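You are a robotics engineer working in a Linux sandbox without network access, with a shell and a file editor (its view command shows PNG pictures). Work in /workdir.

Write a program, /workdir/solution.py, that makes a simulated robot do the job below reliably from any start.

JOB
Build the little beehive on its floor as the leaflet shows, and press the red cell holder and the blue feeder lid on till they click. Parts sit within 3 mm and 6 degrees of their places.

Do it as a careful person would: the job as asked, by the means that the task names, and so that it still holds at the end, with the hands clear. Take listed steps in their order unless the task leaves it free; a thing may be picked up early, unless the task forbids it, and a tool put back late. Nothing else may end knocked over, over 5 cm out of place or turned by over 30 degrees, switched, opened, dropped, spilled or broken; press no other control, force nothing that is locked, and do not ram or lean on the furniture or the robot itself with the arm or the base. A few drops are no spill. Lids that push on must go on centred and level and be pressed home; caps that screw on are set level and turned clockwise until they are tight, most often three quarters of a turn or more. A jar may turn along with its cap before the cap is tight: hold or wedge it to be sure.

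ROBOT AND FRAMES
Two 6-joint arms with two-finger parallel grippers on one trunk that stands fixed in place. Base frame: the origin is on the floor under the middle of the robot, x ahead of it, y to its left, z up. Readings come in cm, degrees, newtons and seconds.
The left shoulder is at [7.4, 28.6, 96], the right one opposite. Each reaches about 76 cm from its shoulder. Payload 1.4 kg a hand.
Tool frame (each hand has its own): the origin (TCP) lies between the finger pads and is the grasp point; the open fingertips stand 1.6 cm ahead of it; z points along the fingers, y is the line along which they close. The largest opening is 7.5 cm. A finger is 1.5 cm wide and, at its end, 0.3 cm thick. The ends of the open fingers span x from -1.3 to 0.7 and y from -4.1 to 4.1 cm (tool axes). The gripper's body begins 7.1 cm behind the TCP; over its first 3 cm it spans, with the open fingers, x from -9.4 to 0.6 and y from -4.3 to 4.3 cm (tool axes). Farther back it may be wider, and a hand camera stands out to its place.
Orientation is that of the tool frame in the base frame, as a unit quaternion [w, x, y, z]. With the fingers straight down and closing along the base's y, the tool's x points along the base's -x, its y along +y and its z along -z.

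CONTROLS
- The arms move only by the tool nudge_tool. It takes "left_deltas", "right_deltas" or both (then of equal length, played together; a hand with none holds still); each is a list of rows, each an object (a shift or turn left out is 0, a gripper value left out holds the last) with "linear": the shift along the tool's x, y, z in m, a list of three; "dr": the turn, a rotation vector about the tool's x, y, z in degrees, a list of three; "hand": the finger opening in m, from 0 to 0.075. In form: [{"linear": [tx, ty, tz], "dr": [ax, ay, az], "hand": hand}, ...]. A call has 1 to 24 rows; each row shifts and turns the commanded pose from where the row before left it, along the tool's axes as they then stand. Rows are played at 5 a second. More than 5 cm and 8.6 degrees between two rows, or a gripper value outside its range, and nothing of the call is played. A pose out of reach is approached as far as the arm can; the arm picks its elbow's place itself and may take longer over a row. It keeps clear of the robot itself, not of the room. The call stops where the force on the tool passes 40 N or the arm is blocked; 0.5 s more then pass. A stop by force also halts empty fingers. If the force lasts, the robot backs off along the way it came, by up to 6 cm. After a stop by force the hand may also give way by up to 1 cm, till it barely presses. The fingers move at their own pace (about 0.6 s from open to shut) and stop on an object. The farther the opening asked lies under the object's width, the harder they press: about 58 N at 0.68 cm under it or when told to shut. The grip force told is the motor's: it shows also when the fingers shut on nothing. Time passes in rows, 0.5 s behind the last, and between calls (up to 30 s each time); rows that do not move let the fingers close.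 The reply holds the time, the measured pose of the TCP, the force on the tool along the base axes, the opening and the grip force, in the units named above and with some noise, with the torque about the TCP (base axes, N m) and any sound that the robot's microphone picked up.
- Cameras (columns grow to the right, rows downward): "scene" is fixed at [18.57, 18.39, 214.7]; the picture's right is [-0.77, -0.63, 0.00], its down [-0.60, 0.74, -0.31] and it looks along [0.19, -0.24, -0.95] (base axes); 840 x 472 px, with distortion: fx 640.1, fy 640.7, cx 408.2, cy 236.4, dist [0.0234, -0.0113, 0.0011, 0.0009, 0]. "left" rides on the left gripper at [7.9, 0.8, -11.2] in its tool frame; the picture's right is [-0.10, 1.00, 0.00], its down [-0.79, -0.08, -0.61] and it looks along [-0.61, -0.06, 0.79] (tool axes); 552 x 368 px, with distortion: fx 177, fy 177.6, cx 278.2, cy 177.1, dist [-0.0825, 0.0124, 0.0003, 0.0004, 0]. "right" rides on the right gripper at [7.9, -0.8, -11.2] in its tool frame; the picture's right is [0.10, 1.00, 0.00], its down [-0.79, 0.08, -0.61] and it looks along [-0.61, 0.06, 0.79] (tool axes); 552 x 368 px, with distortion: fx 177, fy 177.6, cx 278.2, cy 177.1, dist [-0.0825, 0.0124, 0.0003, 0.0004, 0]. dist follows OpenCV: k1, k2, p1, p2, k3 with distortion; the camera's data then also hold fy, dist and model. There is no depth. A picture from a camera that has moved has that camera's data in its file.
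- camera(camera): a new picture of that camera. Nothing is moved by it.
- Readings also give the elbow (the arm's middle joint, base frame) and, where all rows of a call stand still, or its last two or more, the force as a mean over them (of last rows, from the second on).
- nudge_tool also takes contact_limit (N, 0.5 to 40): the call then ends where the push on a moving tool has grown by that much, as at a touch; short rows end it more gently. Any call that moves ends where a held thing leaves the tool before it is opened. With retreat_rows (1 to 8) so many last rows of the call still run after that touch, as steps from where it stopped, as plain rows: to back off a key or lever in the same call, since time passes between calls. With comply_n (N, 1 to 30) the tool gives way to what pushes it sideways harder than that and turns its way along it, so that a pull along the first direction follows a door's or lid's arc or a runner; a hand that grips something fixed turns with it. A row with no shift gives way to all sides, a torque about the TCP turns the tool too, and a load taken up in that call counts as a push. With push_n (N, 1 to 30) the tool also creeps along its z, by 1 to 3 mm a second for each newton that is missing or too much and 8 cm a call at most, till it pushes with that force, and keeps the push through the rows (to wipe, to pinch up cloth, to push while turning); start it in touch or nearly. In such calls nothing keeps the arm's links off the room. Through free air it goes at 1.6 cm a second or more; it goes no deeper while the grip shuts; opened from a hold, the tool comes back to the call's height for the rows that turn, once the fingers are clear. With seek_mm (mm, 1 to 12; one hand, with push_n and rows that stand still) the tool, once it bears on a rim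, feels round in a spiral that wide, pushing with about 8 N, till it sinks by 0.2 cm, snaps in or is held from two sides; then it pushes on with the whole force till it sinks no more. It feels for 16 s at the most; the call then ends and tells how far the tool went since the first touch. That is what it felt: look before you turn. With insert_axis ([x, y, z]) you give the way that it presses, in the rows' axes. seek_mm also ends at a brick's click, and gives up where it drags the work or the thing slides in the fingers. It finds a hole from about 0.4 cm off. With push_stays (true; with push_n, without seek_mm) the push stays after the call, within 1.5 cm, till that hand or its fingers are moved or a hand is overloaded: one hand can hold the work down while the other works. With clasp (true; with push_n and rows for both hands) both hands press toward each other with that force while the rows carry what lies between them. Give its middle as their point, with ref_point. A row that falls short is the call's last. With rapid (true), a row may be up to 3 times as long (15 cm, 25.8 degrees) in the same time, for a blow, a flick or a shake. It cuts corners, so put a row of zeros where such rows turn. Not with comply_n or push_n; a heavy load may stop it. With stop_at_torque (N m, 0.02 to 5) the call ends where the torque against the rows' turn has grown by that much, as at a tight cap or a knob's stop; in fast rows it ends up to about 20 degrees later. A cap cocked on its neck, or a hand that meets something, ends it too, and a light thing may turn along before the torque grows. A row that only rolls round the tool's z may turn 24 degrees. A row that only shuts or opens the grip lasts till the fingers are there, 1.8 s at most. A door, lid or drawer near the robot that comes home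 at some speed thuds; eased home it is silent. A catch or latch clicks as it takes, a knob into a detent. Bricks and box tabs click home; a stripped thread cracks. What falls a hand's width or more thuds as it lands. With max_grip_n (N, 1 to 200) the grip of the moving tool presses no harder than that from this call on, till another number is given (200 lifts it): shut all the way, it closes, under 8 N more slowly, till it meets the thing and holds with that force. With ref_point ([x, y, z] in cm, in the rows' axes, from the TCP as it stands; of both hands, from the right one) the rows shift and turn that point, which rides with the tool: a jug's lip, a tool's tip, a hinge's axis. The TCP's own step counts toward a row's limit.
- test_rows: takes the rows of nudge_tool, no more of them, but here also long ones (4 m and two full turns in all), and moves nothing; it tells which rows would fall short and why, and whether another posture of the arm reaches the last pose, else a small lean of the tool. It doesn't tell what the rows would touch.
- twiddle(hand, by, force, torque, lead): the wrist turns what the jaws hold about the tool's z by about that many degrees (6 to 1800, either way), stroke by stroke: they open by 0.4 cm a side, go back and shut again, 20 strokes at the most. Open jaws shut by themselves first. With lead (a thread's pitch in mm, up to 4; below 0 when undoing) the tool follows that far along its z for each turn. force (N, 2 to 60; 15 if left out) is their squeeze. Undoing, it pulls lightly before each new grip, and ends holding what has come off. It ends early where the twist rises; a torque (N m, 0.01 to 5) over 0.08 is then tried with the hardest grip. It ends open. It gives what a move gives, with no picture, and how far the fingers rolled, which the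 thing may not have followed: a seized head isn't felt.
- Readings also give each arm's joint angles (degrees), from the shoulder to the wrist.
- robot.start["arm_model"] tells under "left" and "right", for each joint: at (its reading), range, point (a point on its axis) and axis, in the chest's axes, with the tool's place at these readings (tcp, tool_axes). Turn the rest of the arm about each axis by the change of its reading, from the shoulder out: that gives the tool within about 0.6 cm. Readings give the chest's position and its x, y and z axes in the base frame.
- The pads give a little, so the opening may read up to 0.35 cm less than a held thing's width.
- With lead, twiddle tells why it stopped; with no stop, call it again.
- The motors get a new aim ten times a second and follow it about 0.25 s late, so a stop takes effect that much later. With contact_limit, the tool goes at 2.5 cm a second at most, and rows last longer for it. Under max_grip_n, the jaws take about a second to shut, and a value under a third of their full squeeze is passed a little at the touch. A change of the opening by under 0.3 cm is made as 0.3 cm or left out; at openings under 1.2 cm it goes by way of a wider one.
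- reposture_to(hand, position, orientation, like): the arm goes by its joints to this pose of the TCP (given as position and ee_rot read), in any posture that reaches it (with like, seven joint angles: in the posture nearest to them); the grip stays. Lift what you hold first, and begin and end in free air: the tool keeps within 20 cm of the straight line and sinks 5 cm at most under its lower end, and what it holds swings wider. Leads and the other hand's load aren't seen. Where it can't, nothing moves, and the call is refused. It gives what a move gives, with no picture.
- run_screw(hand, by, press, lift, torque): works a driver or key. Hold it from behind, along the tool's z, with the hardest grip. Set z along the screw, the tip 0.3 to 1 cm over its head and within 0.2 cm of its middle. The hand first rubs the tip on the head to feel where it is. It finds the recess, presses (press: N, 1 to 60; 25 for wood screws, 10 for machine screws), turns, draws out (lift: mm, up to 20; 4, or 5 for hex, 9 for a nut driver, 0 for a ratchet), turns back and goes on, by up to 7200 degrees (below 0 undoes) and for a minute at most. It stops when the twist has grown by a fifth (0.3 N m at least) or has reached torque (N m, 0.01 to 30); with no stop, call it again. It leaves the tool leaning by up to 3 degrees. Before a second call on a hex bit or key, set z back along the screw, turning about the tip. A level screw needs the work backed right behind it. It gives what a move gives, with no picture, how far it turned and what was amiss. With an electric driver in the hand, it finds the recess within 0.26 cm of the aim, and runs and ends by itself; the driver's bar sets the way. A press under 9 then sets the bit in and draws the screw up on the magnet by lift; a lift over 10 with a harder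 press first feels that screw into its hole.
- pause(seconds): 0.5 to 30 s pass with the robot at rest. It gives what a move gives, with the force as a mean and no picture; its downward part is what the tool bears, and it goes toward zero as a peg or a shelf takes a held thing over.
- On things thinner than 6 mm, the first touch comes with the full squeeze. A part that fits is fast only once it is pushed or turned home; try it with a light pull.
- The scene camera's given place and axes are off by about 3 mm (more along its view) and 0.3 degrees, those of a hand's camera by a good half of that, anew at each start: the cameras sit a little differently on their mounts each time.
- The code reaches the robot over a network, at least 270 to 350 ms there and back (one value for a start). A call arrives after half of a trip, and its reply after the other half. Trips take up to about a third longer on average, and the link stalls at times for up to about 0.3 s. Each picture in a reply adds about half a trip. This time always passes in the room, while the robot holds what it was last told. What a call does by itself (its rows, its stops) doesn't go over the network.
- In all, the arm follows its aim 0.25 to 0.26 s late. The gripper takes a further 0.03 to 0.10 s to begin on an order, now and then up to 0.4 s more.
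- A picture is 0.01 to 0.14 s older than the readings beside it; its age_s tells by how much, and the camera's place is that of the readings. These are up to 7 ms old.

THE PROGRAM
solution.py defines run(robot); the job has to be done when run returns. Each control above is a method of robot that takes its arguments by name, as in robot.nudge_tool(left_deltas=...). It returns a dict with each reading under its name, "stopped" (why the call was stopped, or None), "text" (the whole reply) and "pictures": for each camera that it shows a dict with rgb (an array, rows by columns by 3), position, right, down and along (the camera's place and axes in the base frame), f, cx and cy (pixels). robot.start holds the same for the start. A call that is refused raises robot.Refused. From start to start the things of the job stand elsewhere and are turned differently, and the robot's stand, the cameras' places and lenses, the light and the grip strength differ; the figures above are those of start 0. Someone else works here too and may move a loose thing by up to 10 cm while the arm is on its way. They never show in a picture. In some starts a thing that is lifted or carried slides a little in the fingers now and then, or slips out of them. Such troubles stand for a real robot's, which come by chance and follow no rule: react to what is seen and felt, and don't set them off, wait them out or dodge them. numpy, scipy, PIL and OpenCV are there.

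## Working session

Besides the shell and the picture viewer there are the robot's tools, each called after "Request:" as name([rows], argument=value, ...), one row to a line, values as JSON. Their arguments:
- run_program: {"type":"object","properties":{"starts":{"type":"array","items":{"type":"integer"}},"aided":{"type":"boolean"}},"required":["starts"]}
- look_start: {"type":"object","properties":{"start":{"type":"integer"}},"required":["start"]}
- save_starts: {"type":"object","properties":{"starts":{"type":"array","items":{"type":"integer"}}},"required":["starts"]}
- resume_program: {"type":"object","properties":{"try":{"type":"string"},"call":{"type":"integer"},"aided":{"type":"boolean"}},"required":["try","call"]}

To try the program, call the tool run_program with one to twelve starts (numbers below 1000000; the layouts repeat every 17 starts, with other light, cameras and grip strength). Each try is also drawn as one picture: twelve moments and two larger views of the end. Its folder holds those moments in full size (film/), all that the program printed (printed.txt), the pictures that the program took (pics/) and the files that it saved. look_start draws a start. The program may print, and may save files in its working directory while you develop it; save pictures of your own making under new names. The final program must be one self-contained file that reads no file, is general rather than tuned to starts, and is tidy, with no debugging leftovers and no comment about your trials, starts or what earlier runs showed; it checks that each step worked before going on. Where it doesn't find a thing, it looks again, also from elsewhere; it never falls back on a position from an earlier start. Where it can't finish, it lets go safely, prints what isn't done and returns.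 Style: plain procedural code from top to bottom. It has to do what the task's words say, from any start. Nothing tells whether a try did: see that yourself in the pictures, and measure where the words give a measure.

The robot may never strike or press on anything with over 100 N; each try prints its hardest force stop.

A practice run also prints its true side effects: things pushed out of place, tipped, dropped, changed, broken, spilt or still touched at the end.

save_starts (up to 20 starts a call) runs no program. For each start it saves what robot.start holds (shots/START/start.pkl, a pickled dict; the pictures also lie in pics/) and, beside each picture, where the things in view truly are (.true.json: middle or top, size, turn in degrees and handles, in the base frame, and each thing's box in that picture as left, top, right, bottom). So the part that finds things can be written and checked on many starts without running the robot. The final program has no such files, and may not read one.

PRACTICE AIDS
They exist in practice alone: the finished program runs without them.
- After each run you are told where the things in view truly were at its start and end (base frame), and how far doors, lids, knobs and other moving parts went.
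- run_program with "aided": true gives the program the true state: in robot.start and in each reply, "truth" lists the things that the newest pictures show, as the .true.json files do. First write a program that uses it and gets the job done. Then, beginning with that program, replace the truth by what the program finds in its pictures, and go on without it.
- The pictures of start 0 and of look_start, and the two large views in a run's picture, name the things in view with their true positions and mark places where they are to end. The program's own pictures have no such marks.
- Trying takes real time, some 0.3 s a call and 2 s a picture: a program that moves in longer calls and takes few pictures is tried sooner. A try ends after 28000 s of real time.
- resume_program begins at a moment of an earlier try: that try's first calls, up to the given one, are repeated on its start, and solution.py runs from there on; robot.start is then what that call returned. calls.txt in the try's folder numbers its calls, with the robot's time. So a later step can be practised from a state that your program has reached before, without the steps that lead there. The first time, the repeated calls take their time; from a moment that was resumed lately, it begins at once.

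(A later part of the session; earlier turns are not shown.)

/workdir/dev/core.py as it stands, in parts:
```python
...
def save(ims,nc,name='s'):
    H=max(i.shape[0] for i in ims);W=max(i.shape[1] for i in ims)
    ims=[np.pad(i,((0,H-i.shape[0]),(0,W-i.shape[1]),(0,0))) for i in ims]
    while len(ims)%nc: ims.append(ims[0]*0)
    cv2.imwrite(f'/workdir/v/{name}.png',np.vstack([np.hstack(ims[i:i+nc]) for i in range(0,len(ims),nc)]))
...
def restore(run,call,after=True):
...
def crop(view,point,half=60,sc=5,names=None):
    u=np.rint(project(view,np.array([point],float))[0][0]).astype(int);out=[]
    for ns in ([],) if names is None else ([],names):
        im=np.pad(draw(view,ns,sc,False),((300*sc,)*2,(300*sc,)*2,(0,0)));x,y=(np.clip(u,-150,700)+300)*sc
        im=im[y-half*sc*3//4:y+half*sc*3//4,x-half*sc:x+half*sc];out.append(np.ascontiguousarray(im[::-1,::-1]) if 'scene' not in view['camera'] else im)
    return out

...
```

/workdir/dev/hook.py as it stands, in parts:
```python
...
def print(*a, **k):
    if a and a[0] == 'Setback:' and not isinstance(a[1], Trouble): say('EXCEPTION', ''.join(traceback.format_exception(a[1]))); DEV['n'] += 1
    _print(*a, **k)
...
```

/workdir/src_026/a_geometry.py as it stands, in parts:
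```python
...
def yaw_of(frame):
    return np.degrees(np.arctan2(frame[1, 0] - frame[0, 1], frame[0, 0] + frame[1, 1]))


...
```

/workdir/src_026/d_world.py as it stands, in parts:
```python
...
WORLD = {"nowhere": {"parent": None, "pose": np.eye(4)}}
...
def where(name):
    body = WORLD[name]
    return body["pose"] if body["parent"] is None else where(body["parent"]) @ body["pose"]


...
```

```bash
cd /workdir; cat dev/rs2.py; ls dev; sed -n 260,469p src/h_plan.py; cat /tmp/a1.txt /tmp/a2.txt
```

```text
# replay first surveys: python rs2.py run seed
import core
from core import *
G=core.__dict__
run,seed=sys.argv[1],int(sys.argv[2]);start=run.split('start')[1]
st=pickle.load(open(f'/workdir/shots/{start}/start.pkl','rb'))
T=truth(json.load(open(f'/workdir/shots/{start}/pics/000_scene.true.json'))['things'])
fs=sorted((f for f in glob.glob(f'/workdir/runs/{run}/pics/*.png') if '/000_' not in f),key=lambda f:int(f.split('/')[-1].split('_')[0]))
calls={e[1]:e[3] for e in getlog(run) if e[0]=='call'}
cur=[0];n=[0]
def tp(robot,posture):
    cur[0]=SURVEY.index(posture);n[0]+=1;take_readings({**calls[4+7*cur[0]],'text':''})
class R:
    start=st
    def camera(s,camera):
        f=fs[3*cur[0]+['scene','left','right'].index(camera)];assert camera in f
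        return {'pictures':{camera:{**json.load(open(f[:-3]+'json')),'rgb':cv2.imread(f)[...,::-1]}}}
G['take_posture']=tp;G['RANDOM']=np.random.default_rng(seed);out=[]
f0=G['find']
def f(v,n,*a):
    s=f0(v,n,*a)
    bad=n in things() and n in T and length((where(n)-T[n])[:2,3])>2
    if bad or (n not in things() and len(v)>1): out.append(f'{"WRONG-"*int(bad)}{n}/{len(v)}:{s:.2f}')
    return s
G['find']=f
t0=G['take_aim'];r0=G['refine']
def ta(v,h):
    sh=[]
    def rf(*a): x=r0(*a);sh.append(f'{overall(x)*100:.0f}');return x
    G['refine']=rf;s=t0(v,h);G['refine']=r0;out.append(h[0]+'/'.join(sh));return s
G['take_aim']=ta
fb=G['find_bearings']
def g(r): fb(r);out.append(f'[{n[0]-1} {[m for m in missing_things() if m not in SMALL]}]')
G['find_bearings']=g
t=time.process_time();r=R();wake_arms(r);survey(r)
err=max(length((where(m)-T[m])[:2,3]) for m in T if m in things() and m not in IN_STAND)
turn=[m for m in ('floor','crown') if m in things() and abs(wrapped(yaw_of(where(m))-yaw_of(T[m]),360))>10]
print(start,seed,' '.join(out),'MISSING'*bool(missing_things()),missing_things(),f'err {err:.1f}','TURN'*bool(turn),*turn,f'{time.process_time()-t:.0f}s')
al.py
ba.pkl
ba.py
ba2.pkl
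bias.py
blk.py
blk2.py
blk3.py
cal.py
cal2.py
cal3.py
cg.py
chk.py
col.pkl
col.py
core.py
cr.pkl
cr.py
cr2.pkl
cr2.py
cr3.py
d11.py
d12.py
d20.py
d21.py
d22.py
d23.py
d30.py
d40.py
d41.py
d42.py
d43.py
d44.py
d45.py
d46.py
df.py
dims.py
e1.py
e10.py
e11.py
e12.py
e13.py
e2.py
e3.py
e4.py
e5.py
e6.py
e7.py
e8.py
e9.py
ed.py
explib.py
fing.py
flip0.py
flip1.py
fr.py
hook.py
kin.py
kin0.py
leaf.py
lean.py
lint.py
lk.py
matches.pkl
mock.py
p4.pkl
p6.pkl
pj.py
re37.py
rect.py
rp.py
rs.py
rs2.py
rv.py
sheet.py
show.py
t.py
t1.py
t2.py
t3.py
t4.py
t5.py
t6.py
t7.py
t8.py
tf.py
tp.py
tp2.py
tru.py
vp.py
w1.pkl
w10.pkl
w11.pkl
w12.pkl
w13.pkl
w14.pkl
w15.pkl
w2.pkl
w4.pkl
w5.pkl
w8.pkl
w9.pkl
wt.pkl
wt.py
zoom.py
        if cost < BARRED:
            direct = seating_cost(name) if name in things() else BARRED
            put(name, seat_of(name), PARTS[name]["carrier"])
            regrasp = 2 if name in set_aside else 5 if name in SMALL else 12
            cost += direct if direct < REGRASP else min(direct, seating_cost(name) / 1.6 + regrasp)
    WORLD.update(now)
    return cost


def choose_site():
    """Where the hive is best built, and the small parts that lie in the way there."""
    sites = table_poses(np.arange(32, 60, 2), np.arange(-18, 15, 2), range(0, 360, 15))
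    sites = np.vstack([where("floor")[None], sites])
    points, costs, in_way = site_points(sites), np.r_[0, np.full(len(sites) - 1, 4.0)], {}
    for name in others_than("floor"):
        gaps = gaps_to(name, where(name), points)
        if name in SMALL:
            in_way[name] = gaps < 1.5
            costs += np.where(in_way[name], 2.5, 0.3 * np.maximum(4 - gaps, 0))
        elif WORLD[name]["parent"] is None:
            costs += np.where(gaps < 1, BARRED, 0.6 * np.maximum(4 - gaps, 0))
    costs[1:] += table_cost(points[1:], 8)
    costs[0] = min(costs[0], 10)
    rough, free = costs.copy(), np.flatnonzero(costs < BARRED)
    rough[free[1:]] += rough_cost("floor", sites[0], sites[free[1:]])
    for name in ("grille", "block", "box", FRAMES[0], FRAMES[2], "dummy", "crown", "lid", "roof"):
        seats = sites[free] @ seat_in_hive(name)
        at_seat = np.min([grasp_strain(hand, name, seats, True) for hand in HANDS], axis=(0, -1))
        direct = rough_cost(name, where(name), seats) if name in things() else at_seat
        rough[free] += np.minimum(direct, at_seat + 9) * (1.7 if name in IN_STAND else 1) / 1.5
    best = np.inf, 0
    for count, index in enumerate(itertools.islice(unlike(sites, rough, 5, 25), 30)):
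        if count < 6 or best[0] > BARRED:
            cost = costs[index] + building_cost(sites[index], [name for name in in_way if in_way[name][index]])
            best = min(best, (cost, index))
    return sites[best[1]], [name for name in in_way if in_way[name][best[1]]]


def free_spots(name, site, on_side=False):
    """The poses that a part can have on the free table, off the hive's site, and their costs."""
    turns = np.arange(0, 360, 45) if on_side else np.arange(0, 360 / len(PARTS[name]["turns"]), 22.5)
    spots = table_poses(np.arange(22, 68, 2), np.arange(-46, 47, 2), turns) @ shifted(z=-TABLE) @ RESTS[name][on_side]
    points = spread_over(spots, footprint(name, 0.3, on_side)) * (1, 1, 0) + (0, 0, TABLE + 0.5)
    gaps = np.min([gaps_to(other, where(other), points) for other in others_than(name)]
                  + [gaps_to(other, site, points) - 1 for other in ("floor", "roof")], axis=0)
    costs = table_cost(points, 14) + np.where(gaps > 1.5, 0.5 * np.maximum(7 - gaps, 0), BARRED)
    return spots[costs < BARRED], costs[costs < BARRED]


def righting_spots(name, site):
    """For each hand and each grasp on a tipped part, the best spot at which it can stand the part up, if there is one."""
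    part, (spots, costs), found = PARTS[name], free_spots(name, site), []
    spots, costs = (spots[:, None] @ part["turns"]).reshape(-1, 4, 4), np.repeat(costs, len(part["turns"]))
    for hand, index in itertools.product(HANDS, np.flatnonzero(part["costs"] == TIPPED_GRASP)):
        tools, opening = spots @ part["grasps"][index], part["widths"][index] + 0.7
        options = itertools.islice(unlike(spots, costs + lifting_strain(hand, name, tools, True), 3, 20), 100)
        roomy = (spots[option] for option in options if crowding(hand, tools[option], opening, others_than(name)) < 4)
        found += itertools.islice(roomy, 1)
    return np.reshape(found, (-1, 4, 4))


def choose_spot(name, site, on_side=False):
    """A free pose on the table, off the hive's site, that a part can be put at. Best is one from which it can be taken
    straight to its seat; else one that is unlike its present pose will do. None if there is no such pose. A tipped part
    that can't be stood up at once goes on its side first."""
    part, hand = PARTS[name], holder_of(name)
    if not (hand or plan_grasp(name)):
        return None
    spots, costs = free_spots(name, site, on_side)
    goals = righting_spots(name, site) if on_side else site @ seat_in_hive(name)[None]
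    if hand:
        rough = lifting_strain(hand, name, tool_for(name, spots[:, None] @ part["turns"]), True).min(axis=1)
    else:
        away = length((spots - where(name))[:, :2, 3])
        alike = np.abs(spots - where(name))[:, :2, :2].max(axis=(1, 2)) * (on_side or not part["round"]) + away / 12
        costs += 20 * (alike < 0.5)
        rough = np.minimum(rough_cost(name, where(name), spots), BARRED / 3 + away / 3)
    rough += rough_cost(name, spots[:, None], goals).min(axis=1, initial=BARRED / 4)
    best, most = (BARRED, None), BARRED / 3 * (1 + on_side / 2)
    for count, index in enumerate(itertools.islice(unlike(spots, costs + rough, 3, 20), 90)):
        if count < 12 or best[0] > most:
            cost = costs[index] + moving_cost(name, spots[index])
            if cost < best[0]:
                cost += min(fetching_cost(name, spots[index], site, goals), most)
                best = min(best, (cost, spots[index]), key=lambda pair: pair[0])
    if best[1] is None and not on_side and tilt_of(where(name)) > 45 and len(RESTS[name]) > 1:
        return choose_spot(name, site, True)
    return best[1]


def other_hand(hand):
    return HANDS[hand == "left"]


def held_by(hand):
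    return [name for name in things() if hand in lineage(name)]


def hand_and_load(hand):
    """Points on a hand and on what it holds, in the tool's axes."""
    tool = inverse(where(hand))
    load = [carried(tool @ where(name), SHAPES[name]["points"][::1 + len(SHAPES[name]["points"]) // 90])
            for name in held_by(hand)]
    return np.vstack([hand_points(ARMS[hand]["opening"] if load else 7.5, *ROUGH_SKINS)] + load)


def is_clear(hand):
    """Whether a hand and its load are well away from the table and the things on it."""
    points = carried(where(hand), hand_and_load(hand))
    gaps = [gaps_to(name, where(name), points) for name in things() if hand not in lineage(name)]
    return min(gaps + [points[:, 2].min() - TABLE]) > 2


def way_room(hand, postures, other_hulls):
    """For each posture: how near it comes to things, to the trunk and to the other arm, and how high it is above the
    table."""
    points = spread_over(np.array([true_tool(hand, joints) for joints in postures]), hand_and_load(hand))
    frames = np.array([joint_frames(hand, joints) for joints in postures])
    whole = np.hstack([points] + [spread_over(frames[:, index], part) for index, part in LINK_SKINS.items()])
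    to_things = [gaps_to(name, where(name), whole) for name in things() if hand not in lineage(name)]
    to_trunk = depth_outside(TRUNK, whole.reshape(-1, 3)).reshape(len(postures), -1).min(axis=1)
    to_arm = [(into(frame, whole) @ hull["planes"][:, :3].T + hull["planes"][:, 3]).max(axis=2).min(axis=1) - 1.5
              for hull, frame in other_hulls]
    swing = max(map(size_of, held_by(hand)), default=0) / 12        # how far a load may be off its way
    gaps = np.min(to_things + [to_trunk + 99], axis=0) - swing, to_trunk, np.min(to_arm, axis=0)
    return np.array(gaps), points[..., 2].min(axis=1) - TABLE


def way_cost(gaps, heights):
    touches = np.vstack([gaps, heights]) < 0.5
    return np.sum(np.maximum(WAY_ROOM - gaps, 0) ** 2) + 20 * touches.sum() + np.maximum(11 - heights, 0).sum() / 5


def postures_along(hand, corners_of_way, shift, turn):
    """Postures along straight joint moves, no more than about a shift and a turn of the tool apart."""
    postures = []
    for first, second in zip(corners_of_way, corners_of_way[1:]):
        tools = [tool_at(hand, joints) for joints in np.linspace(first, second, 7)]
        steps = np.array([step_between(*pair) for pair in zip(tools, tools[1:])])
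        count = 6 * max(length(steps[:, :3]).max() / shift, length(steps[:, 3:]).max() / turn)
        postures += list(np.linspace(first, second, max(1, int(np.ceil(count))) + 1)[1:])
    return postures


def plan_way(hand, goal):
    """The cost and the corners, in joint angles, of the clearest way from the arm's posture to the goal."""
    start, hulls = ARMS[hand]["joints"], robot_hulls(other_hand(hand))
    best = np.inf, None
    for first, second, drawn_in in sorted(itertools.product((0, 12, 28), (0, 12, 28), (0, 0.45)), key=sum):
        vias = [np.clip(end + rise * np.array([0, -1, 0, 1, 0, 0]), JOINT_LOW + 3, JOINT_HIGH - 3)
                for end, rise in ((start, first), (goal, second))]
        vias[1:1] = [(1 - drawn_in) * (vias[0] + vias[1]) / 2 + drawn_in * REST[hand]] if drawn_in else []
        effort = (first + second + 60 * drawn_in) / 20
        if effort < best[0]:
            way = [start, *vias, goal]
            gaps, heights = way_room(hand, [start, *postures_along(hand, way, 3, 12), goal], hulls)
            gaps[1] += max(WAY_ROOM - gaps[1, [0, -1]].min(), 0)      # as near to the trunk as the ends are will do
            best = min(best, (effort + way_cost(gaps[:, 1:], heights[1:]), way), key=lambda pair: pair[0])
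    return best


def assume(hand, joints):
    ARMS[hand]["joints"] = joints
    put(hand, true_tool(hand, joints))


def is_in_way(other, goal):
    """Whether the way of one arm to a posture would be clearer with the other arm parked."""
    hand, now = other_hand(other), ARMS[other]["joints"]
    cost = plan_way(hand, goal)[0]
    if cost < 1 or np.abs(now - REST[other]).max() < 5:
        return False
    assume(other, REST[other])
    cost -= plan_way(hand, goal)[0]
    assume(other, now)
    return cost > 1


def plan_watch(worker, name, drop):
    """The posture from which the other hand's camera best sees a part in the worker's hand come down by drop."""
    hand, now = other_hand(worker), {side: ARMS[side]["joints"] for side in HANDS}
    hulls, eye = robot_hulls(worker), where(hand + " camera")
    assume(worker, joints_to_read(worker, shifted(z=-drop) @ where(worker)))
    hulls += robot_hulls(worker)
    low, high = np.maximum(SHAPES[name]["low"], (-99, -99, PARTS[name]["rims"][-1]["key"][2])), SHAPES[name]["high"]
    points = carried(where(name), corners(*np.linspace(low, np.minimum(high, (99, 99, low[2] + 2.5)), 4).T))
    target, best_range = points.mean(axis=0), 19 + 0.35 * length(high - low)
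    options = corners(np.arange(-180, 180, 15), (25, 40, 55, 70), (-80, -40, 0, 40, 80))
    sights = np.tile([tool_pose(target, *option) for option in options], (4, 1, 1))
    ranges = np.repeat(best_range + np.array([0, 4, 9, 16]), len(options))
    tools = sights @ turned(y=6) @ shifted(*-WORLD[hand + " camera"]["pose"][:3, 3])
    tools[:, :3, 3] -= ranges[:, None] * sights[:, :3, 2]
    tools, ranges = np.vstack([tools, where(hand)[None]]), np.r_[ranges, length(target - eye[:3, 3])]
    lines = np.vstack([sights[:, :3, 2], unit(target - eye[:3, 3])])
    alike = lines @ unit(target - where(worker + " camera")[:3, 3])
    costs = strain(hand, tools) / 2 + np.abs(ranges - best_range) / 4 + 4 * alike ** 2 + 6 * (lines[:, 2] + 0.65) ** 2
    costs[-1] += -0.8 if lines[-1] @ eye[:3, 2] > 0.7 else BARRED
    best = BARRED / 2, REST[hand]
    for index in np.argsort(costs)[:300]:
        if costs[index] < best[0]:
            joints = joints_to_read(hand, tools[index])
            gaps, heights = way_room(hand, [joints], hulls)
            if min(gaps.min(), heights[0] - 2) > 3:
                assume(hand, joints)
                hidden = robot_hides(hand + " camera", points) | things_hide(hand + " camera", points, loose_things())
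                cost = costs[index] + 8 * hidden.mean() + 3 * way_cost(gaps - 1, heights)
                best = min(best, (cost, joints), key=lambda pair: pair[0])
    for side in HANDS:
        assume(side, now[side])
    return best[1]
026_start40 [2, 2, 2]
026_start33 [2, 2, 2]
026_start49 [2, 2, 2]
026_start31 [2, 2, 2]
026_start36 [2, 2, 2]
026_start38 [1, 2, 2]
026_start42 ['loop', 'loop', 3]
026_start43 [2, 2, 1]
block 1 ok 22 of 24 mean 1.9545454545454546 147s
026_start33 [1, 2, 1]
026_start49 [1, 1, 1]
026_start31 ['none0', 1, 1]
026_start36 [1, 1, 1]
026_start38 [2, 3, 2]
026_start42 [1, 1, 1]
026_start43 ['none0', 'none0', 1]
frame 3 1 ok 18 of 21 mean 1.2777777777777777 58s
026_start33 [1, 1, 1]
026_start49 ['none0', 'none0', 1]
026_start31 [2, 2, 2]
026_start36 [2, 2, 2]
026_start38 ['none0', 1, 2]
026_start42 [2, 2, 2]
```

```bash
cd /workdir; grep -l "resume\|log.pkl" dev/e*.py dev/r*.py dev/mock.py; head -30 dev/e10.py; echo ...; cat dev/e9.py | head -30; cat src/c_arm.py src/i_move.py
```

```text
dev/e2.py
dev/e3.py
dev/e4.py
dev/e6.py
dev/mock.py
DEV['max'] = 12; DEV['fails'] = []
_bi = build_in
def build_in(robot, name):
    if DEV['fails'].count(name) >= 3 and not holder_of(name):
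        say('SKIP', name); print('SKIP', name)
        if name in ('box', 'crown', 'dish'): raise _Abort()
        BUILT.append(name); return
    try: _bi(robot, name)
    except Trouble as e:
        DEV['fails'].append(name); raise
_sv10 = survey
def survey(robot):
    _sv10(robot)
    if BUILT or DEV['n']:
        name = ORDER[len(BUILT)]
        if name not in things():
            say('SKIP lost', name); print('SKIP lost', name)
            if name in ('box', 'crown', 'dish', 'roof'): raise _Abort()
            SURE.pop(name); ORDER.remove(name); raise Trouble('skipped')
...
def run(robot):
    wake_arms(robot)
    out=[];rng=np.random.default_rng(1)
    for h in HANDS: robot.nudge_tool(**{h+'_deltas':[{}]})
    for h in HANDS:
        cm=postures_along(h,[ARMS[h]['command'],REST[h]],3,6);play(robot,h,cm)
    hand='right';n=0
    while n<420:
        if n%2: q=np.array([rng.uniform(-50,60),rng.uniform(-30,70),rng.uniform(128,172),0,rng.uniform(-45,45),rng.uniform(-110,110)])
        else: q=np.array([rng.uniform(50,95),rng.uniform(-20,75),rng.uniform(40,135),0,rng.uniform(-60,60),rng.uniform(-110,110)])
        q[3]=180-rng.uniform(-25,60)-q[1]-q[2];T=tool_at(hand,q)
        if abs(q[3])>86 or not 75<T[2,3]<100 or T[0,3]<20: continue
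        cm=np.linspace(ARMS[hand]['command'],q,25)[1:]
        r=robot.test_rows(right_deltas=rows_through(hand,cm));n+=1
        out.append((cm,r['text']))
    pickle.dump(out,open('map.pkl','wb'))


# --------------------------------------------------------------------------------------------------------------- arms
# Joint angles are counted here as: swing, shoulder, elbow, wrist pitch, wrist yaw, roll; the same way on both arms.

HANDS = ("left", "right")
ARM_FOOT = {"left": np.array([6.0, 30.0, 96.0]), "right": np.array([6.0, -30.0, 96.0])}
LINKS = np.array([[0, 0, 0], [2, 0, 0], [0, 0, 26.4], [-6, 0, 24.5], [0, 0, 7.4], [0, 0, 0], [4.4, 0, 16.63]])
JOINT_AXES = np.eye(3)[[2, 1, 1, 1, 0, 2]]
JOINT_LOW = np.array([-140.0, -88.0, 14.0, -88.0, -88.0, -118.0])
JOINT_HIGH = np.array([140.0, 118.0, 175.0, 88.0, 88.0, 118.0])


def joint_frames(hand, joints):
    """The frames of the six joints and, last, of the tool."""
    frames = [pose(ARM_FOOT[hand])]
    for link, axis, angle in zip(LINKS, JOINT_AXES, joints):
        frames.append(frames[-1] @ shifted(*link) @ turned(*axis * angle))
    return frames[1:] + [frames[-1] @ shifted(*LINKS[6])]


def tool_at(hand, joints):
    return joint_frames(hand, joints)[6]


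def joints_for(hand, tools):
    """The joint angles for one tool pose or a stack of them; out of reach, the elbow's angle falls under its range."""
    axes = tools[..., :3, :3]
    wrist = tools[..., :3, 3] - axes @ LINKS[6] - ARM_FOOT[hand]
    swing = np.arctan2(wrist[..., 1], wrist[..., 0])
    cos, sin = np.cos(swing)[..., None], np.sin(swing)[..., None]
    outward, sideways = cos * axes[..., 0, :] + sin * axes[..., 1, :], cos * axes[..., 1, :] - sin * axes[..., 0, :]
    pitch = np.arctan2(outward[..., 2], axes[..., 2, 2]) % (2 * np.pi)
    out = length(wrist[..., :2]) - LINKS[1, 0] - LINKS[4, 2] * np.sin(pitch)
    up = wrist[..., 2] - LINKS[4, 2] * np.cos(pitch)
    upper, fore = length(LINKS[2:4])
    cos_bend = (out ** 2 + up ** 2 - upper ** 2 - fore ** 2) / (2 * upper * fore)
    bend = np.arccos(np.clip(cos_bend, -1, 1)) - np.maximum(cos_bend - 1, 0)
    shoulder = np.arctan2(out, up) - np.arctan2(fore * np.sin(bend), upper + fore * np.cos(bend))
    elbow = bend - np.arctan2(LINKS[3, 0], LINKS[3, 2])
    yaw, roll = np.arcsin(np.clip(-sideways[..., 2], -1, 1)), np.arctan2(sideways[..., 0], sideways[..., 1])
    return np.degrees(np.stack([swing, shoulder, elbow, pitch - shoulder - elbow, yaw, roll], axis=-1))


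def jacobian(hand, joints):
    """The tool's shift and turn, in the base's axes, for a degree of each joint."""
    frames = joint_frames(hand, joints)
    axes = np.array([frame[:3, :3] @ axis for frame, axis in zip(frames, JOINT_AXES)])
    levers = frames[6][:3, 3] - np.array([frame[:3, 3] for frame in frames[:6]])
    return np.vstack([np.radians(np.cross(axes, levers)).T, axes.T])


def read_tool(reply, hand):
    return pose(reply[hand + "_position"], Rotation.from_quat(np.roll(reply[hand + "_ee_rot"], -1)).as_matrix())


def read_joints(reply, hand):
    """The joint angles, from their own coarse readings and the finer reading of the tool's position."""
    side = 1 if hand == "right" else -1
    joints = (np.delete(reply[hand + "_joint angles"], 2) - [0, 0, 0, 0, 90, 0]) * [side, 1, 1, 1, side, side]
    chest = pose(reply["chest position"], np.transpose(reply["chest axes"])) @ shifted(z=-ARM_FOOT[hand][2])
    missing = into(chest, np.array(reply[hand + "_position"])) - tool_at(hand, joints)[:3, 3]
    rates = jacobian(hand, joints)[:3]
    return joints + rates.T @ np.linalg.solve(rates @ rates.T + 0.03 * np.eye(3), missing)


def row_between(first, second):
    step = step_between(first, second)
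    return {"linear": (step[:3] / 100).tolist(), "dr": step[3:].tolist()}


def tool_pose(place, heading=0.0, pitch=0.0, roll=0.0):
    """The tool with its fingers down, then pitched toward the heading and rolled about the fingers."""
    return shifted(*place) @ turned(z=heading) @ turned(y=180 - pitch) @ turned(z=roll)


# ------------------------------------------------------------------------------------------------------------- moving
# A joint's command has to lead its reading by a steady sag and, while it turns, by the slack of its friction. Both are
# learnt on the way. A joint that breaks loose goes some least way, so a smaller change needs a run-up.

SAG = np.array([0.0, -0.27, 0.0, -0.2, 0.0, 0.05])
SLACK = np.array([0.4, 1.35, 0.82, 0.64, 0.72, 0.6])
LEAST_CHANGE = np.array([0.25, 0.5, 0.45, 0.35, 0.35, 0.35])
RUN_UP = np.array([0.7, 1.1, 1.1, 1.0, 1.0, 1.0])
RUN_UP_WAY = np.array([1, 1, 1, -1, 1, 1])
RUN_UP_ERROR = np.array([0.12, 0.23, 0.35, 0.22, 0.15, 0.18])
STIFFNESS = np.array([80.0, 80.0, 80.0, 10.0, 10.0, 10.0])      # N m per radian
JOINT_SETS = np.array(list(itertools.product((0, 1), repeat=6)))
SHOULDER = np.eye(6)[1]
TCP = np.zeros(3)
HEARD = []


def take_readings(reply):
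    HEARD.extend(sound for sound in ("click", "snap") if sound in reply["text"])
    for hand in HANDS:
        ARMS[hand]["opening"] = reply[hand + "_opening"]
        assume(hand, read_joints(reply, hand))


def has_clicked():
    """Whether the part that is next has been heard to click home."""
    return bool(HEARD) and any(PARTS[name]["clicks"] for name in ORDER[len(BUILT):][:1])


def wake_arms(robot):
    """Takes the first readings, and sets the cameras where they are said to be."""
    pictures = robot.start["pictures"]
    take_readings(robot.start)
    put("scene camera", camera_pose(pictures["scene"]))
    for hand in HANDS:
        ARMS[hand].update(command=ARMS[hand]["joints"], sag=SAG, slack=SLACK, seen_at=None, width=0.0,
                          doubt=np.array([np.diag([0.2, slack / 4]) ** 2 for slack in SLACK]))
        put(hand + " camera", where(hand) @ inverse(read_tool(robot.start, hand)) @ camera_pose(pictures[hand]), hand)


def doubt_sag(hand, degrees):
    ARMS[hand]["doubt"][:, 0, 0] += degrees ** 2


def point_rates(hand, point, joints=None):
    """The jacobian for a point in the tool's axes."""
    joints = ARMS[hand]["joints"] if joints is None else joints
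    rates = jacobian(hand, joints)
    rates[:3] += np.cross(np.radians(rates[3:].T), true_tool(hand, joints)[:3, :3] @ point).T
    return rates


def lead_for(hand, joints, point, force):
    """How far the joints' commands have to lead for a point of the tool to bear upward with a force."""
    return np.degrees(np.degrees(point_rates(hand, point, joints)[2]) / 100 * force / STIFFNESS)


def sag_at(hand, joints):
    """The lead that holds the arm in a posture, with what it carries."""
    middles = {name: into(where(hand), carried(where(name), SOLIDS[name].mean(axis=0))) for name in held_by(hand)}
    return ARMS[hand]["sag"] + sum(lead_for(hand, joints, middles[name], PARTS[name]["weight"]) for name in middles)


def learnt_lead(hand):
    return {key: ARMS[hand][key].copy() for key in ("sag", "slack", "doubt")}


def learn_lead(hand, way, shortfall):
    """A Kalman step for each joint's sag and slack, from how far it fell short of its aim when turning that way, or
    strayed when it was to stand still."""
    arm, rates = ARMS[hand], np.c_[(way != 0) | (np.abs(shortfall) > 0.25), way]
    spread = np.einsum("jab,jb->ja", arm["doubt"], rates)
    gain = spread / (np.sum(spread * rates, axis=1) + RUN_UP_ERROR ** 2)[:, None]
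    arm["sag"] = np.clip(arm["sag"] + gain[:, 0] * np.clip(shortfall, -0.8, 0.8), -3, 3)
    arm["slack"] = np.clip(arm["slack"] + gain[:, 1] * np.clip(shortfall, -0.4, 0.4), SLACK / 3, SLACK * 2.5)
    arm["doubt"] += np.diag([0.05, 0.015]) ** 2 - gain[:, :, None] * spread[:, None]


def rows_through(hand, commands):
    tools = [tool_at(hand, joints) for joints in [ARMS[hand]["command"], *commands]]
    return [row_between(*pair) for pair in zip(tools, tools[1:])]


def stay_put(robot, hand, reply):
    """Makes the place where the arm has got to its command again."""
    command = ARMS[hand]["joints"]
    try:
        take_readings(robot.reposture_to(hand=hand, position=reply[hand + "_position"],
                                         orientation=reply[hand + "_ee_rot"], like=reply[hand + "_joint angles"]))
    except robot.Refused:
        return
    ARMS[hand].update(command=command, sag=SAG)
    doubt_sag(hand, 0.3)


def play(robot, hand, commands, opening=None):
    """Plays joint commands as rows, and makes sure that the arm got through and still has what it held."""
    arm = ARMS[hand]
    commands = np.clip(commands, JOINT_LOW + (0, 0, 6, 0, 0, 0), JOINT_HIGH)
    commands = postures_along(hand, [arm["command"], *commands], 4.6, 8.0)
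    rows = rows_through(hand, commands)
    if opening is not None:
        rows[0]["hand"] = min(opening, 7.5) / 100
    for first in range(0, len(rows), 24):
        reply = robot.nudge_tool(**{hand + "_deltas": rows[first:first + 24]})
        take_readings(reply)
        arm["command"] = arm["joints"] if reply["stopped"] else commands[first:first + 24][-1]
        hindered = reply["stopped"] or "out of reach" in reply["text"]
        if "out of reach" in reply["text"] and "other arm" not in reply["text"]:
            SHUNNED[hand].append((arm["command"], 20))
        if hindered:
            stay_put(robot, hand, reply)
        if held_by(hand) and arm["opening"] < arm["width"] / 3:
            name = held_by(hand)[0]
            forget(name)
            raise Trouble(f"the {name} slipped out of the fingers")
        if hindered or "thud" in reply["text"]:
            raise Trouble(f"the {hand} arm was hindered" if hindered else "something has fallen")
    return reply


def set_grip(robot, hand, opening):
    play(robot, hand, [ARMS[hand]["command"]] * 3, opening)
    doubt_sag(hand, 0.3)


def travel(robot, hand, goal, opening=None):
    """Takes the arm briskly to a posture, clear of everything."""
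    arm, goal = ARMS[hand], np.clip(goal, JOINT_LOW + (2, 2, 10, 2, 2, 2), JOINT_HIGH - 2)
    if np.abs(goal - arm["joints"]).max() < 3 and (opening is None or abs(opening - arm["opening"]) < 0.3):
        return
    way = plan_way(hand, goal)[1]
    last = next((corner for corner in way[::-1] if np.abs(goal - corner).max() > 1), way[0])
    rest = goal + sag_at(hand, goal)
    end = rest + arm["slack"] * np.clip((goal - last) / 3, -0.6, 0.6)
    fine = postures_along(hand, [arm["command"], *way[1:-1], end], 0.75, 1.45)
    steps = {0, 2, *range(5, len(fine), 3 if held_by(hand) else 5), *(len(fine) - back for back in (1, 2, 4))}
    commands = [posture for step, posture in enumerate(fine) if step in steps] + [end, rest]
    trial = robot.test_rows(**{hand + "_deltas": rows_through(hand, commands[::-1 - len(commands) // 24][::-1])})
    if "would meet" in trial["text"]:
        SHUNNED[hand].append((goal, 20))
        raise Trouble(f"the {hand} arm can't get there")
    reply = play(robot, hand, commands, opening)
    doubt_sag(hand, 0.2)
    if np.abs(goal - arm["joints"]).max() > 3.5:
        stay_put(robot, hand, reply)


def park(robot, hand):
    travel(robot, hand, REST[hand])


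def go_to(robot, hand, tool, opening=None):
    """Takes the tool briskly to a pose; the other arm makes way first where it has to."""
    goal = joints_to_read(hand, tool)
    if is_in_way(other_hand(hand), goal):
        park(robot, other_hand(hand))
    travel(robot, hand, goal, opening)


def creep(robot, hand, change, free=True, run_up=False):
    """Turns the joints slowly by change and leaves them slack. In free air it learns their sag and slack."""
    arm, way = ARMS[hand], np.sign(change)
    if run_up:
        way = np.where(np.abs(change) < RUN_UP, np.abs(way) * RUN_UP_WAY, way)
    aim = arm["joints"] + change
    rest = aim + sag_at(hand, aim)
    end = rest + way * arm["slack"]
    if run_up:
        ramp = [end - share * way * (RUN_UP + 2 * arm["slack"]) for share in (1, 1, 0.75, 0.5, 0.25, 0)]
    else:
        count = max(2, len(postures_along(hand, [arm["joints"], aim], 0.6, 1.8)))
        ramp = list(np.linspace(end - change - 0.1 * way * arm["slack"], end, count + 1))
    play(robot, hand, ramp + [end, end, rest])
    if free:
        learn_lead(hand, way, aim - arm["joints"])


def best_change(hand, rates, wanted, run_up=False):
    """The change that does most of what the wanted one does, by these weighed rates. Each joint that turns adds its
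    own error, and one that would turn by under its least change without a run-up is unsure."""
    joints, miss, used = ARMS[hand]["joints"], rates @ wanted, rates.T * JOINT_SETS[:, :, None]
    changes = np.linalg.solve(used @ used.transpose(0, 2, 1) + 0.01 * np.eye(6), (used @ miss)[..., None])[..., 0]
    changes = (np.clip(joints + changes, JOINT_LOW + SLACK + 0.5, JOINT_HIGH - SLACK - 0.5) - joints) * JOINT_SETS
    errors = np.where(run_up | (np.abs(changes) > LEAST_CHANGE), RUN_UP_ERROR * 0.5, LEAST_CHANGE)
    costs = length(np.hstack([changes @ rates.T - miss, errors * JOINT_SETS * length(rates.T)]))
    return changes[run_up + np.argmin(costs[int(run_up):])]


def steer(robot, hand, goal, point=TCP, twist=0.4, free=True):
    """One slow step toward a tool pose, judged at a point in the tool's axes. twist: the turn that hardly matters."""
    rates = point_rates(hand, point) / np.array([0.06, 0.06, 0.1, 0.7, 0.7, twist])[:, None]
    change = best_change(hand, rates, joints_to_read(hand, goal) - ARMS[hand]["joints"])
    if change.any():
        creep(robot, hand, change, free)


def glide(robot, hand, goal, point=TCP, twist=0.4, within=0.25):
    """Moves the hand slowly, and straight up or down, to a tool pose."""
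    def miss():
        return carried(goal, point) - carried(where(hand), point)

    lead, steps = learnt_lead(hand), int(abs(miss()[2]) / 3.2) + 4
    for step in range(1, steps + 3):
        rise = miss()[2]
        ARMS[hand]["doubt"][:, 1, 1] += 0.15 ** 2 * (step >= steps)
        steer(robot, hand, shifted(z=rise / np.ceil(abs(rise) / 3.5 + 1e-6) - rise) @ goal, point, twist)
        if length(miss()) < within:
            return
        if length(miss()) < within + 0.4 and step >= steps:
            break
    ARMS[hand].update(lead)
    if length(miss()) > within + 0.4:
        raise Trouble(f"the {hand} hand is blocked")


def is_in_reach(hand, tool):
    joints = joints_to_read(hand, tool)
    return np.all((joints > JOINT_LOW + (0, 0, 14, 0, 0, 0)) & (joints < JOINT_HIGH))


def lift(robot, hand, height, gently=True):
    """Raises the hand straight up, as far as the arm reaches."""
    start = where(hand)
    rises = [1.0] * gently + list(np.linspace(gently, height, int(np.ceil((height - gently) / 3.5)) + 1)[1:])
    for rise in rises:
        if rise <= 1 or is_in_reach(hand, shifted(z=rise) @ start):
            steer(robot, hand, shifted(z=rise) @ start, free=rise > 1)


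def sink(robot, hand, goal, point=TCP, twist=0.4):
    """Lowers the hand along the upright line through the goal till it bears on something or is well under the goal."""
    step, height = 0.7, where(hand)[2, 3] - goal[2, 3]
    while step < (2.5 if height > 0.75 else 1.5) and height > -0.4 and not has_clicked():
        steer(robot, hand, shifted(z=height - step) @ goal, point, twist, free=False)
        before, height = height, where(hand)[2, 3] - goal[2, 3]
        if before - height < 0.35:
            step += 0.5 if height > 0.2 else 1


def bear_down(robot, hand, force):
    """Sets the arm to press straight down with about this force, in newtons, from where it stands."""
    arm = ARMS[hand]
    end = arm["joints"] + sag_at(hand, arm["joints"]) + lead_for(hand, arm["joints"], TCP, -force)
    return play(robot, hand, postures_along(hand, [arm["command"], end], 0.8, 2) + [end])
```

```bash
cd /workdir; awk -F'[][ ]' '$2>=462 && $2<=495' runs/026_start36/trace.txt | sed -E 's/ +/ /g; s/\[ /[/g' | cut -c1-170 | head -40; cd dev; export OMP_NUM_THREADS=1 OPENBLAS_NUM_THREADS=1; cat > t8.py <<'E'
from core import *
ims=[]
for c in (481,488):
    V,e=restore('026_start36',c)
    print(c,e[1],[v['camera'] for v in V],WORLD['dummy']['parent'],where('dummy')[:3,3],where('stand')[:3,3],yaw_of(where('stand')),[t for t in e[7] if 'dummy' in t['name']])
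    for v in V: ims+=crop(v,where('stand')[:3,3]+(0,0,5),60,3,['stand'])[1:]
save(ims,3)
E
python t8.py
```

```text
[462 928s] look 0.4s all 0.87 r:0.05,0.2 | stand n458 s0.84 c0.98 e0.86 d0.03,0.0 | dummy n129 s0.92 c0.95 e0.90 d0.02,0.1
[463 931s] creep r ask [0.08 0.09 -2.26] got [-0.05 -0.03 -2.38] dq [0. 3.15 1.8 -4.19 -0.4 -0.37] err [-0.17 -0.08 0.38 -0.22 -0.01 -0.13]
[464 933s] grip right 0 1.51 56.4
[465 935s] creep r ask [-0.01 -0. 0.98] got [0.05 -0.01 1.31] dq [0. -1.9 0. 0.98 0. 0. ] err [-0.01 -0.55 -0.12 0.33 0.01 -0. ]
[466 937s] creep r ask [0.08 0.01 2.56] got [0.14 0.05 2.85] dq [0. -1.98 -4.57 7.73 0. 0. ] err [0.05 -0.62 0.14 -0.07 -0.03 0.01]
[467 940s] creep r ask [0.08 0. 2.61] got [0.06 0.06 2.75] dq [0. -1.76 -4.52 6.83 0. 0. ] err [0.09 -0.26 -0.02 0.14 0.01 0.1 ]
[468 943s] creep r ask [0.14 0.01 2.76] got [0.2 0.01 2.61] dq [0. -1.37 -5.04 6.55 0. 0. ] err [-0.01 0.18 0.18 -0.41 0. -0. ]
[469 943s] look 0.5s all 0.91 r:0.06,0.2 | dummy n106 s0.92 c0.93 e0.89 d0.27,1.0
[469 943s] === pick dummy None
[471 948s] STOPPED nudge_tool stopped in row 7 (right hand): the held thing left the tool; the commanded pose is now the measured one
[471 948s] TEXT stopped in row 7 (right hand): the held thing left the tool; the commanded pose is now the measured one
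[472 949s] RESYNC right
[472 949s] TROUBLE the dummy slipped out of the fingers
[473 950s] bear 0 [2.2, -0.4, 0.0] [34.12 8.64 97.78]
[474 952s] bear 0 [0.7, 0.4, 1.0] [35.43 -25.65 99.98]
[476 956s] travel left [15. -32. 110. 78. 0. 0.] err [0.21 -0.8 1.09 -1.21 0.49 0.5 ]
[478 960s] travel right [-15. -32. 110. 78. 0. 0.] err [0.1 -0.51 -0.28 -0.47 0.3 0.3 ]
[481 960s] aim left 0.84
[481 960s] aim right 0.87
[481 960s] look 1.8s all 0.87 l:0.18,0.2 r:0.17,0.3
[481 960s] find dummy 3 0.40 None [30.83 -28.34 74.92] -1 tilt 3
[484 978s] travel left [-49. 55. 52. 42. 23. -59.] err [0.05 -1.13 0.45 0.16 -0.2 -0.07]
[486 983s] travel right [-34. 37. 91. 79. -44. -48.] err [0.18 -0.41 0.19 -0.64 0.66 0.06]
[488 983s] look 1.2s all 0.74 l:1.67,1.0 r:0.60,1.2
[488 983s] find dummy 2 0.35 nowhere [30.83 -28.34 74.92] -1 tilt 3
[488 983s] TROUBLE the dummy isn't where it was expected
[489 991s] bear 0 [2.0, -2.2, 0.2] [35.56 -20.96 91.07]
[490 992s] bear 0 [-0.1, -0.6, -0.1] [35.26 -38.28 89.84]
[493 1000s] travel left [15. -32. 110. 78. 0. 0.] err [0.2 -0.92 0.89 -1.28 0.3 -0.2 ]
[495 1004s] travel right [-15. -32. 110. 78. 0. 0.] err [-0.39 -0.58 -0.07 0.5 -0.51 -0.2 ]
481 481 ['scene camera', 'left camera', 'right camera'] nowhere [ 35.61 -25.48  91.82] [ 39.01 -28.93  74.  ] -90.29410510210865 [{'name': 'dummy board', 'centre': [39.3, -28.7, 82.8], 'size': [1.6, 12.0, 7.6], 'yaw': -91.0, 'tilt': 34, 'foot_top_z': [76.3, 89.4]}]
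488 488 ['left camera', 'right camera'] nowhere [ 30.83 -28.34  74.92] [ 39.04 -28.98  74.  ] -90.28148301802025 [{'name': 'dummy board', 'centre': [39.3, -28.7, 82.8], 'size': [1.6, 12.0, 7.6], 'yaw': -91.0, 'tilt': 34, 'foot_top_z': [76.3, 89.4]}]
```

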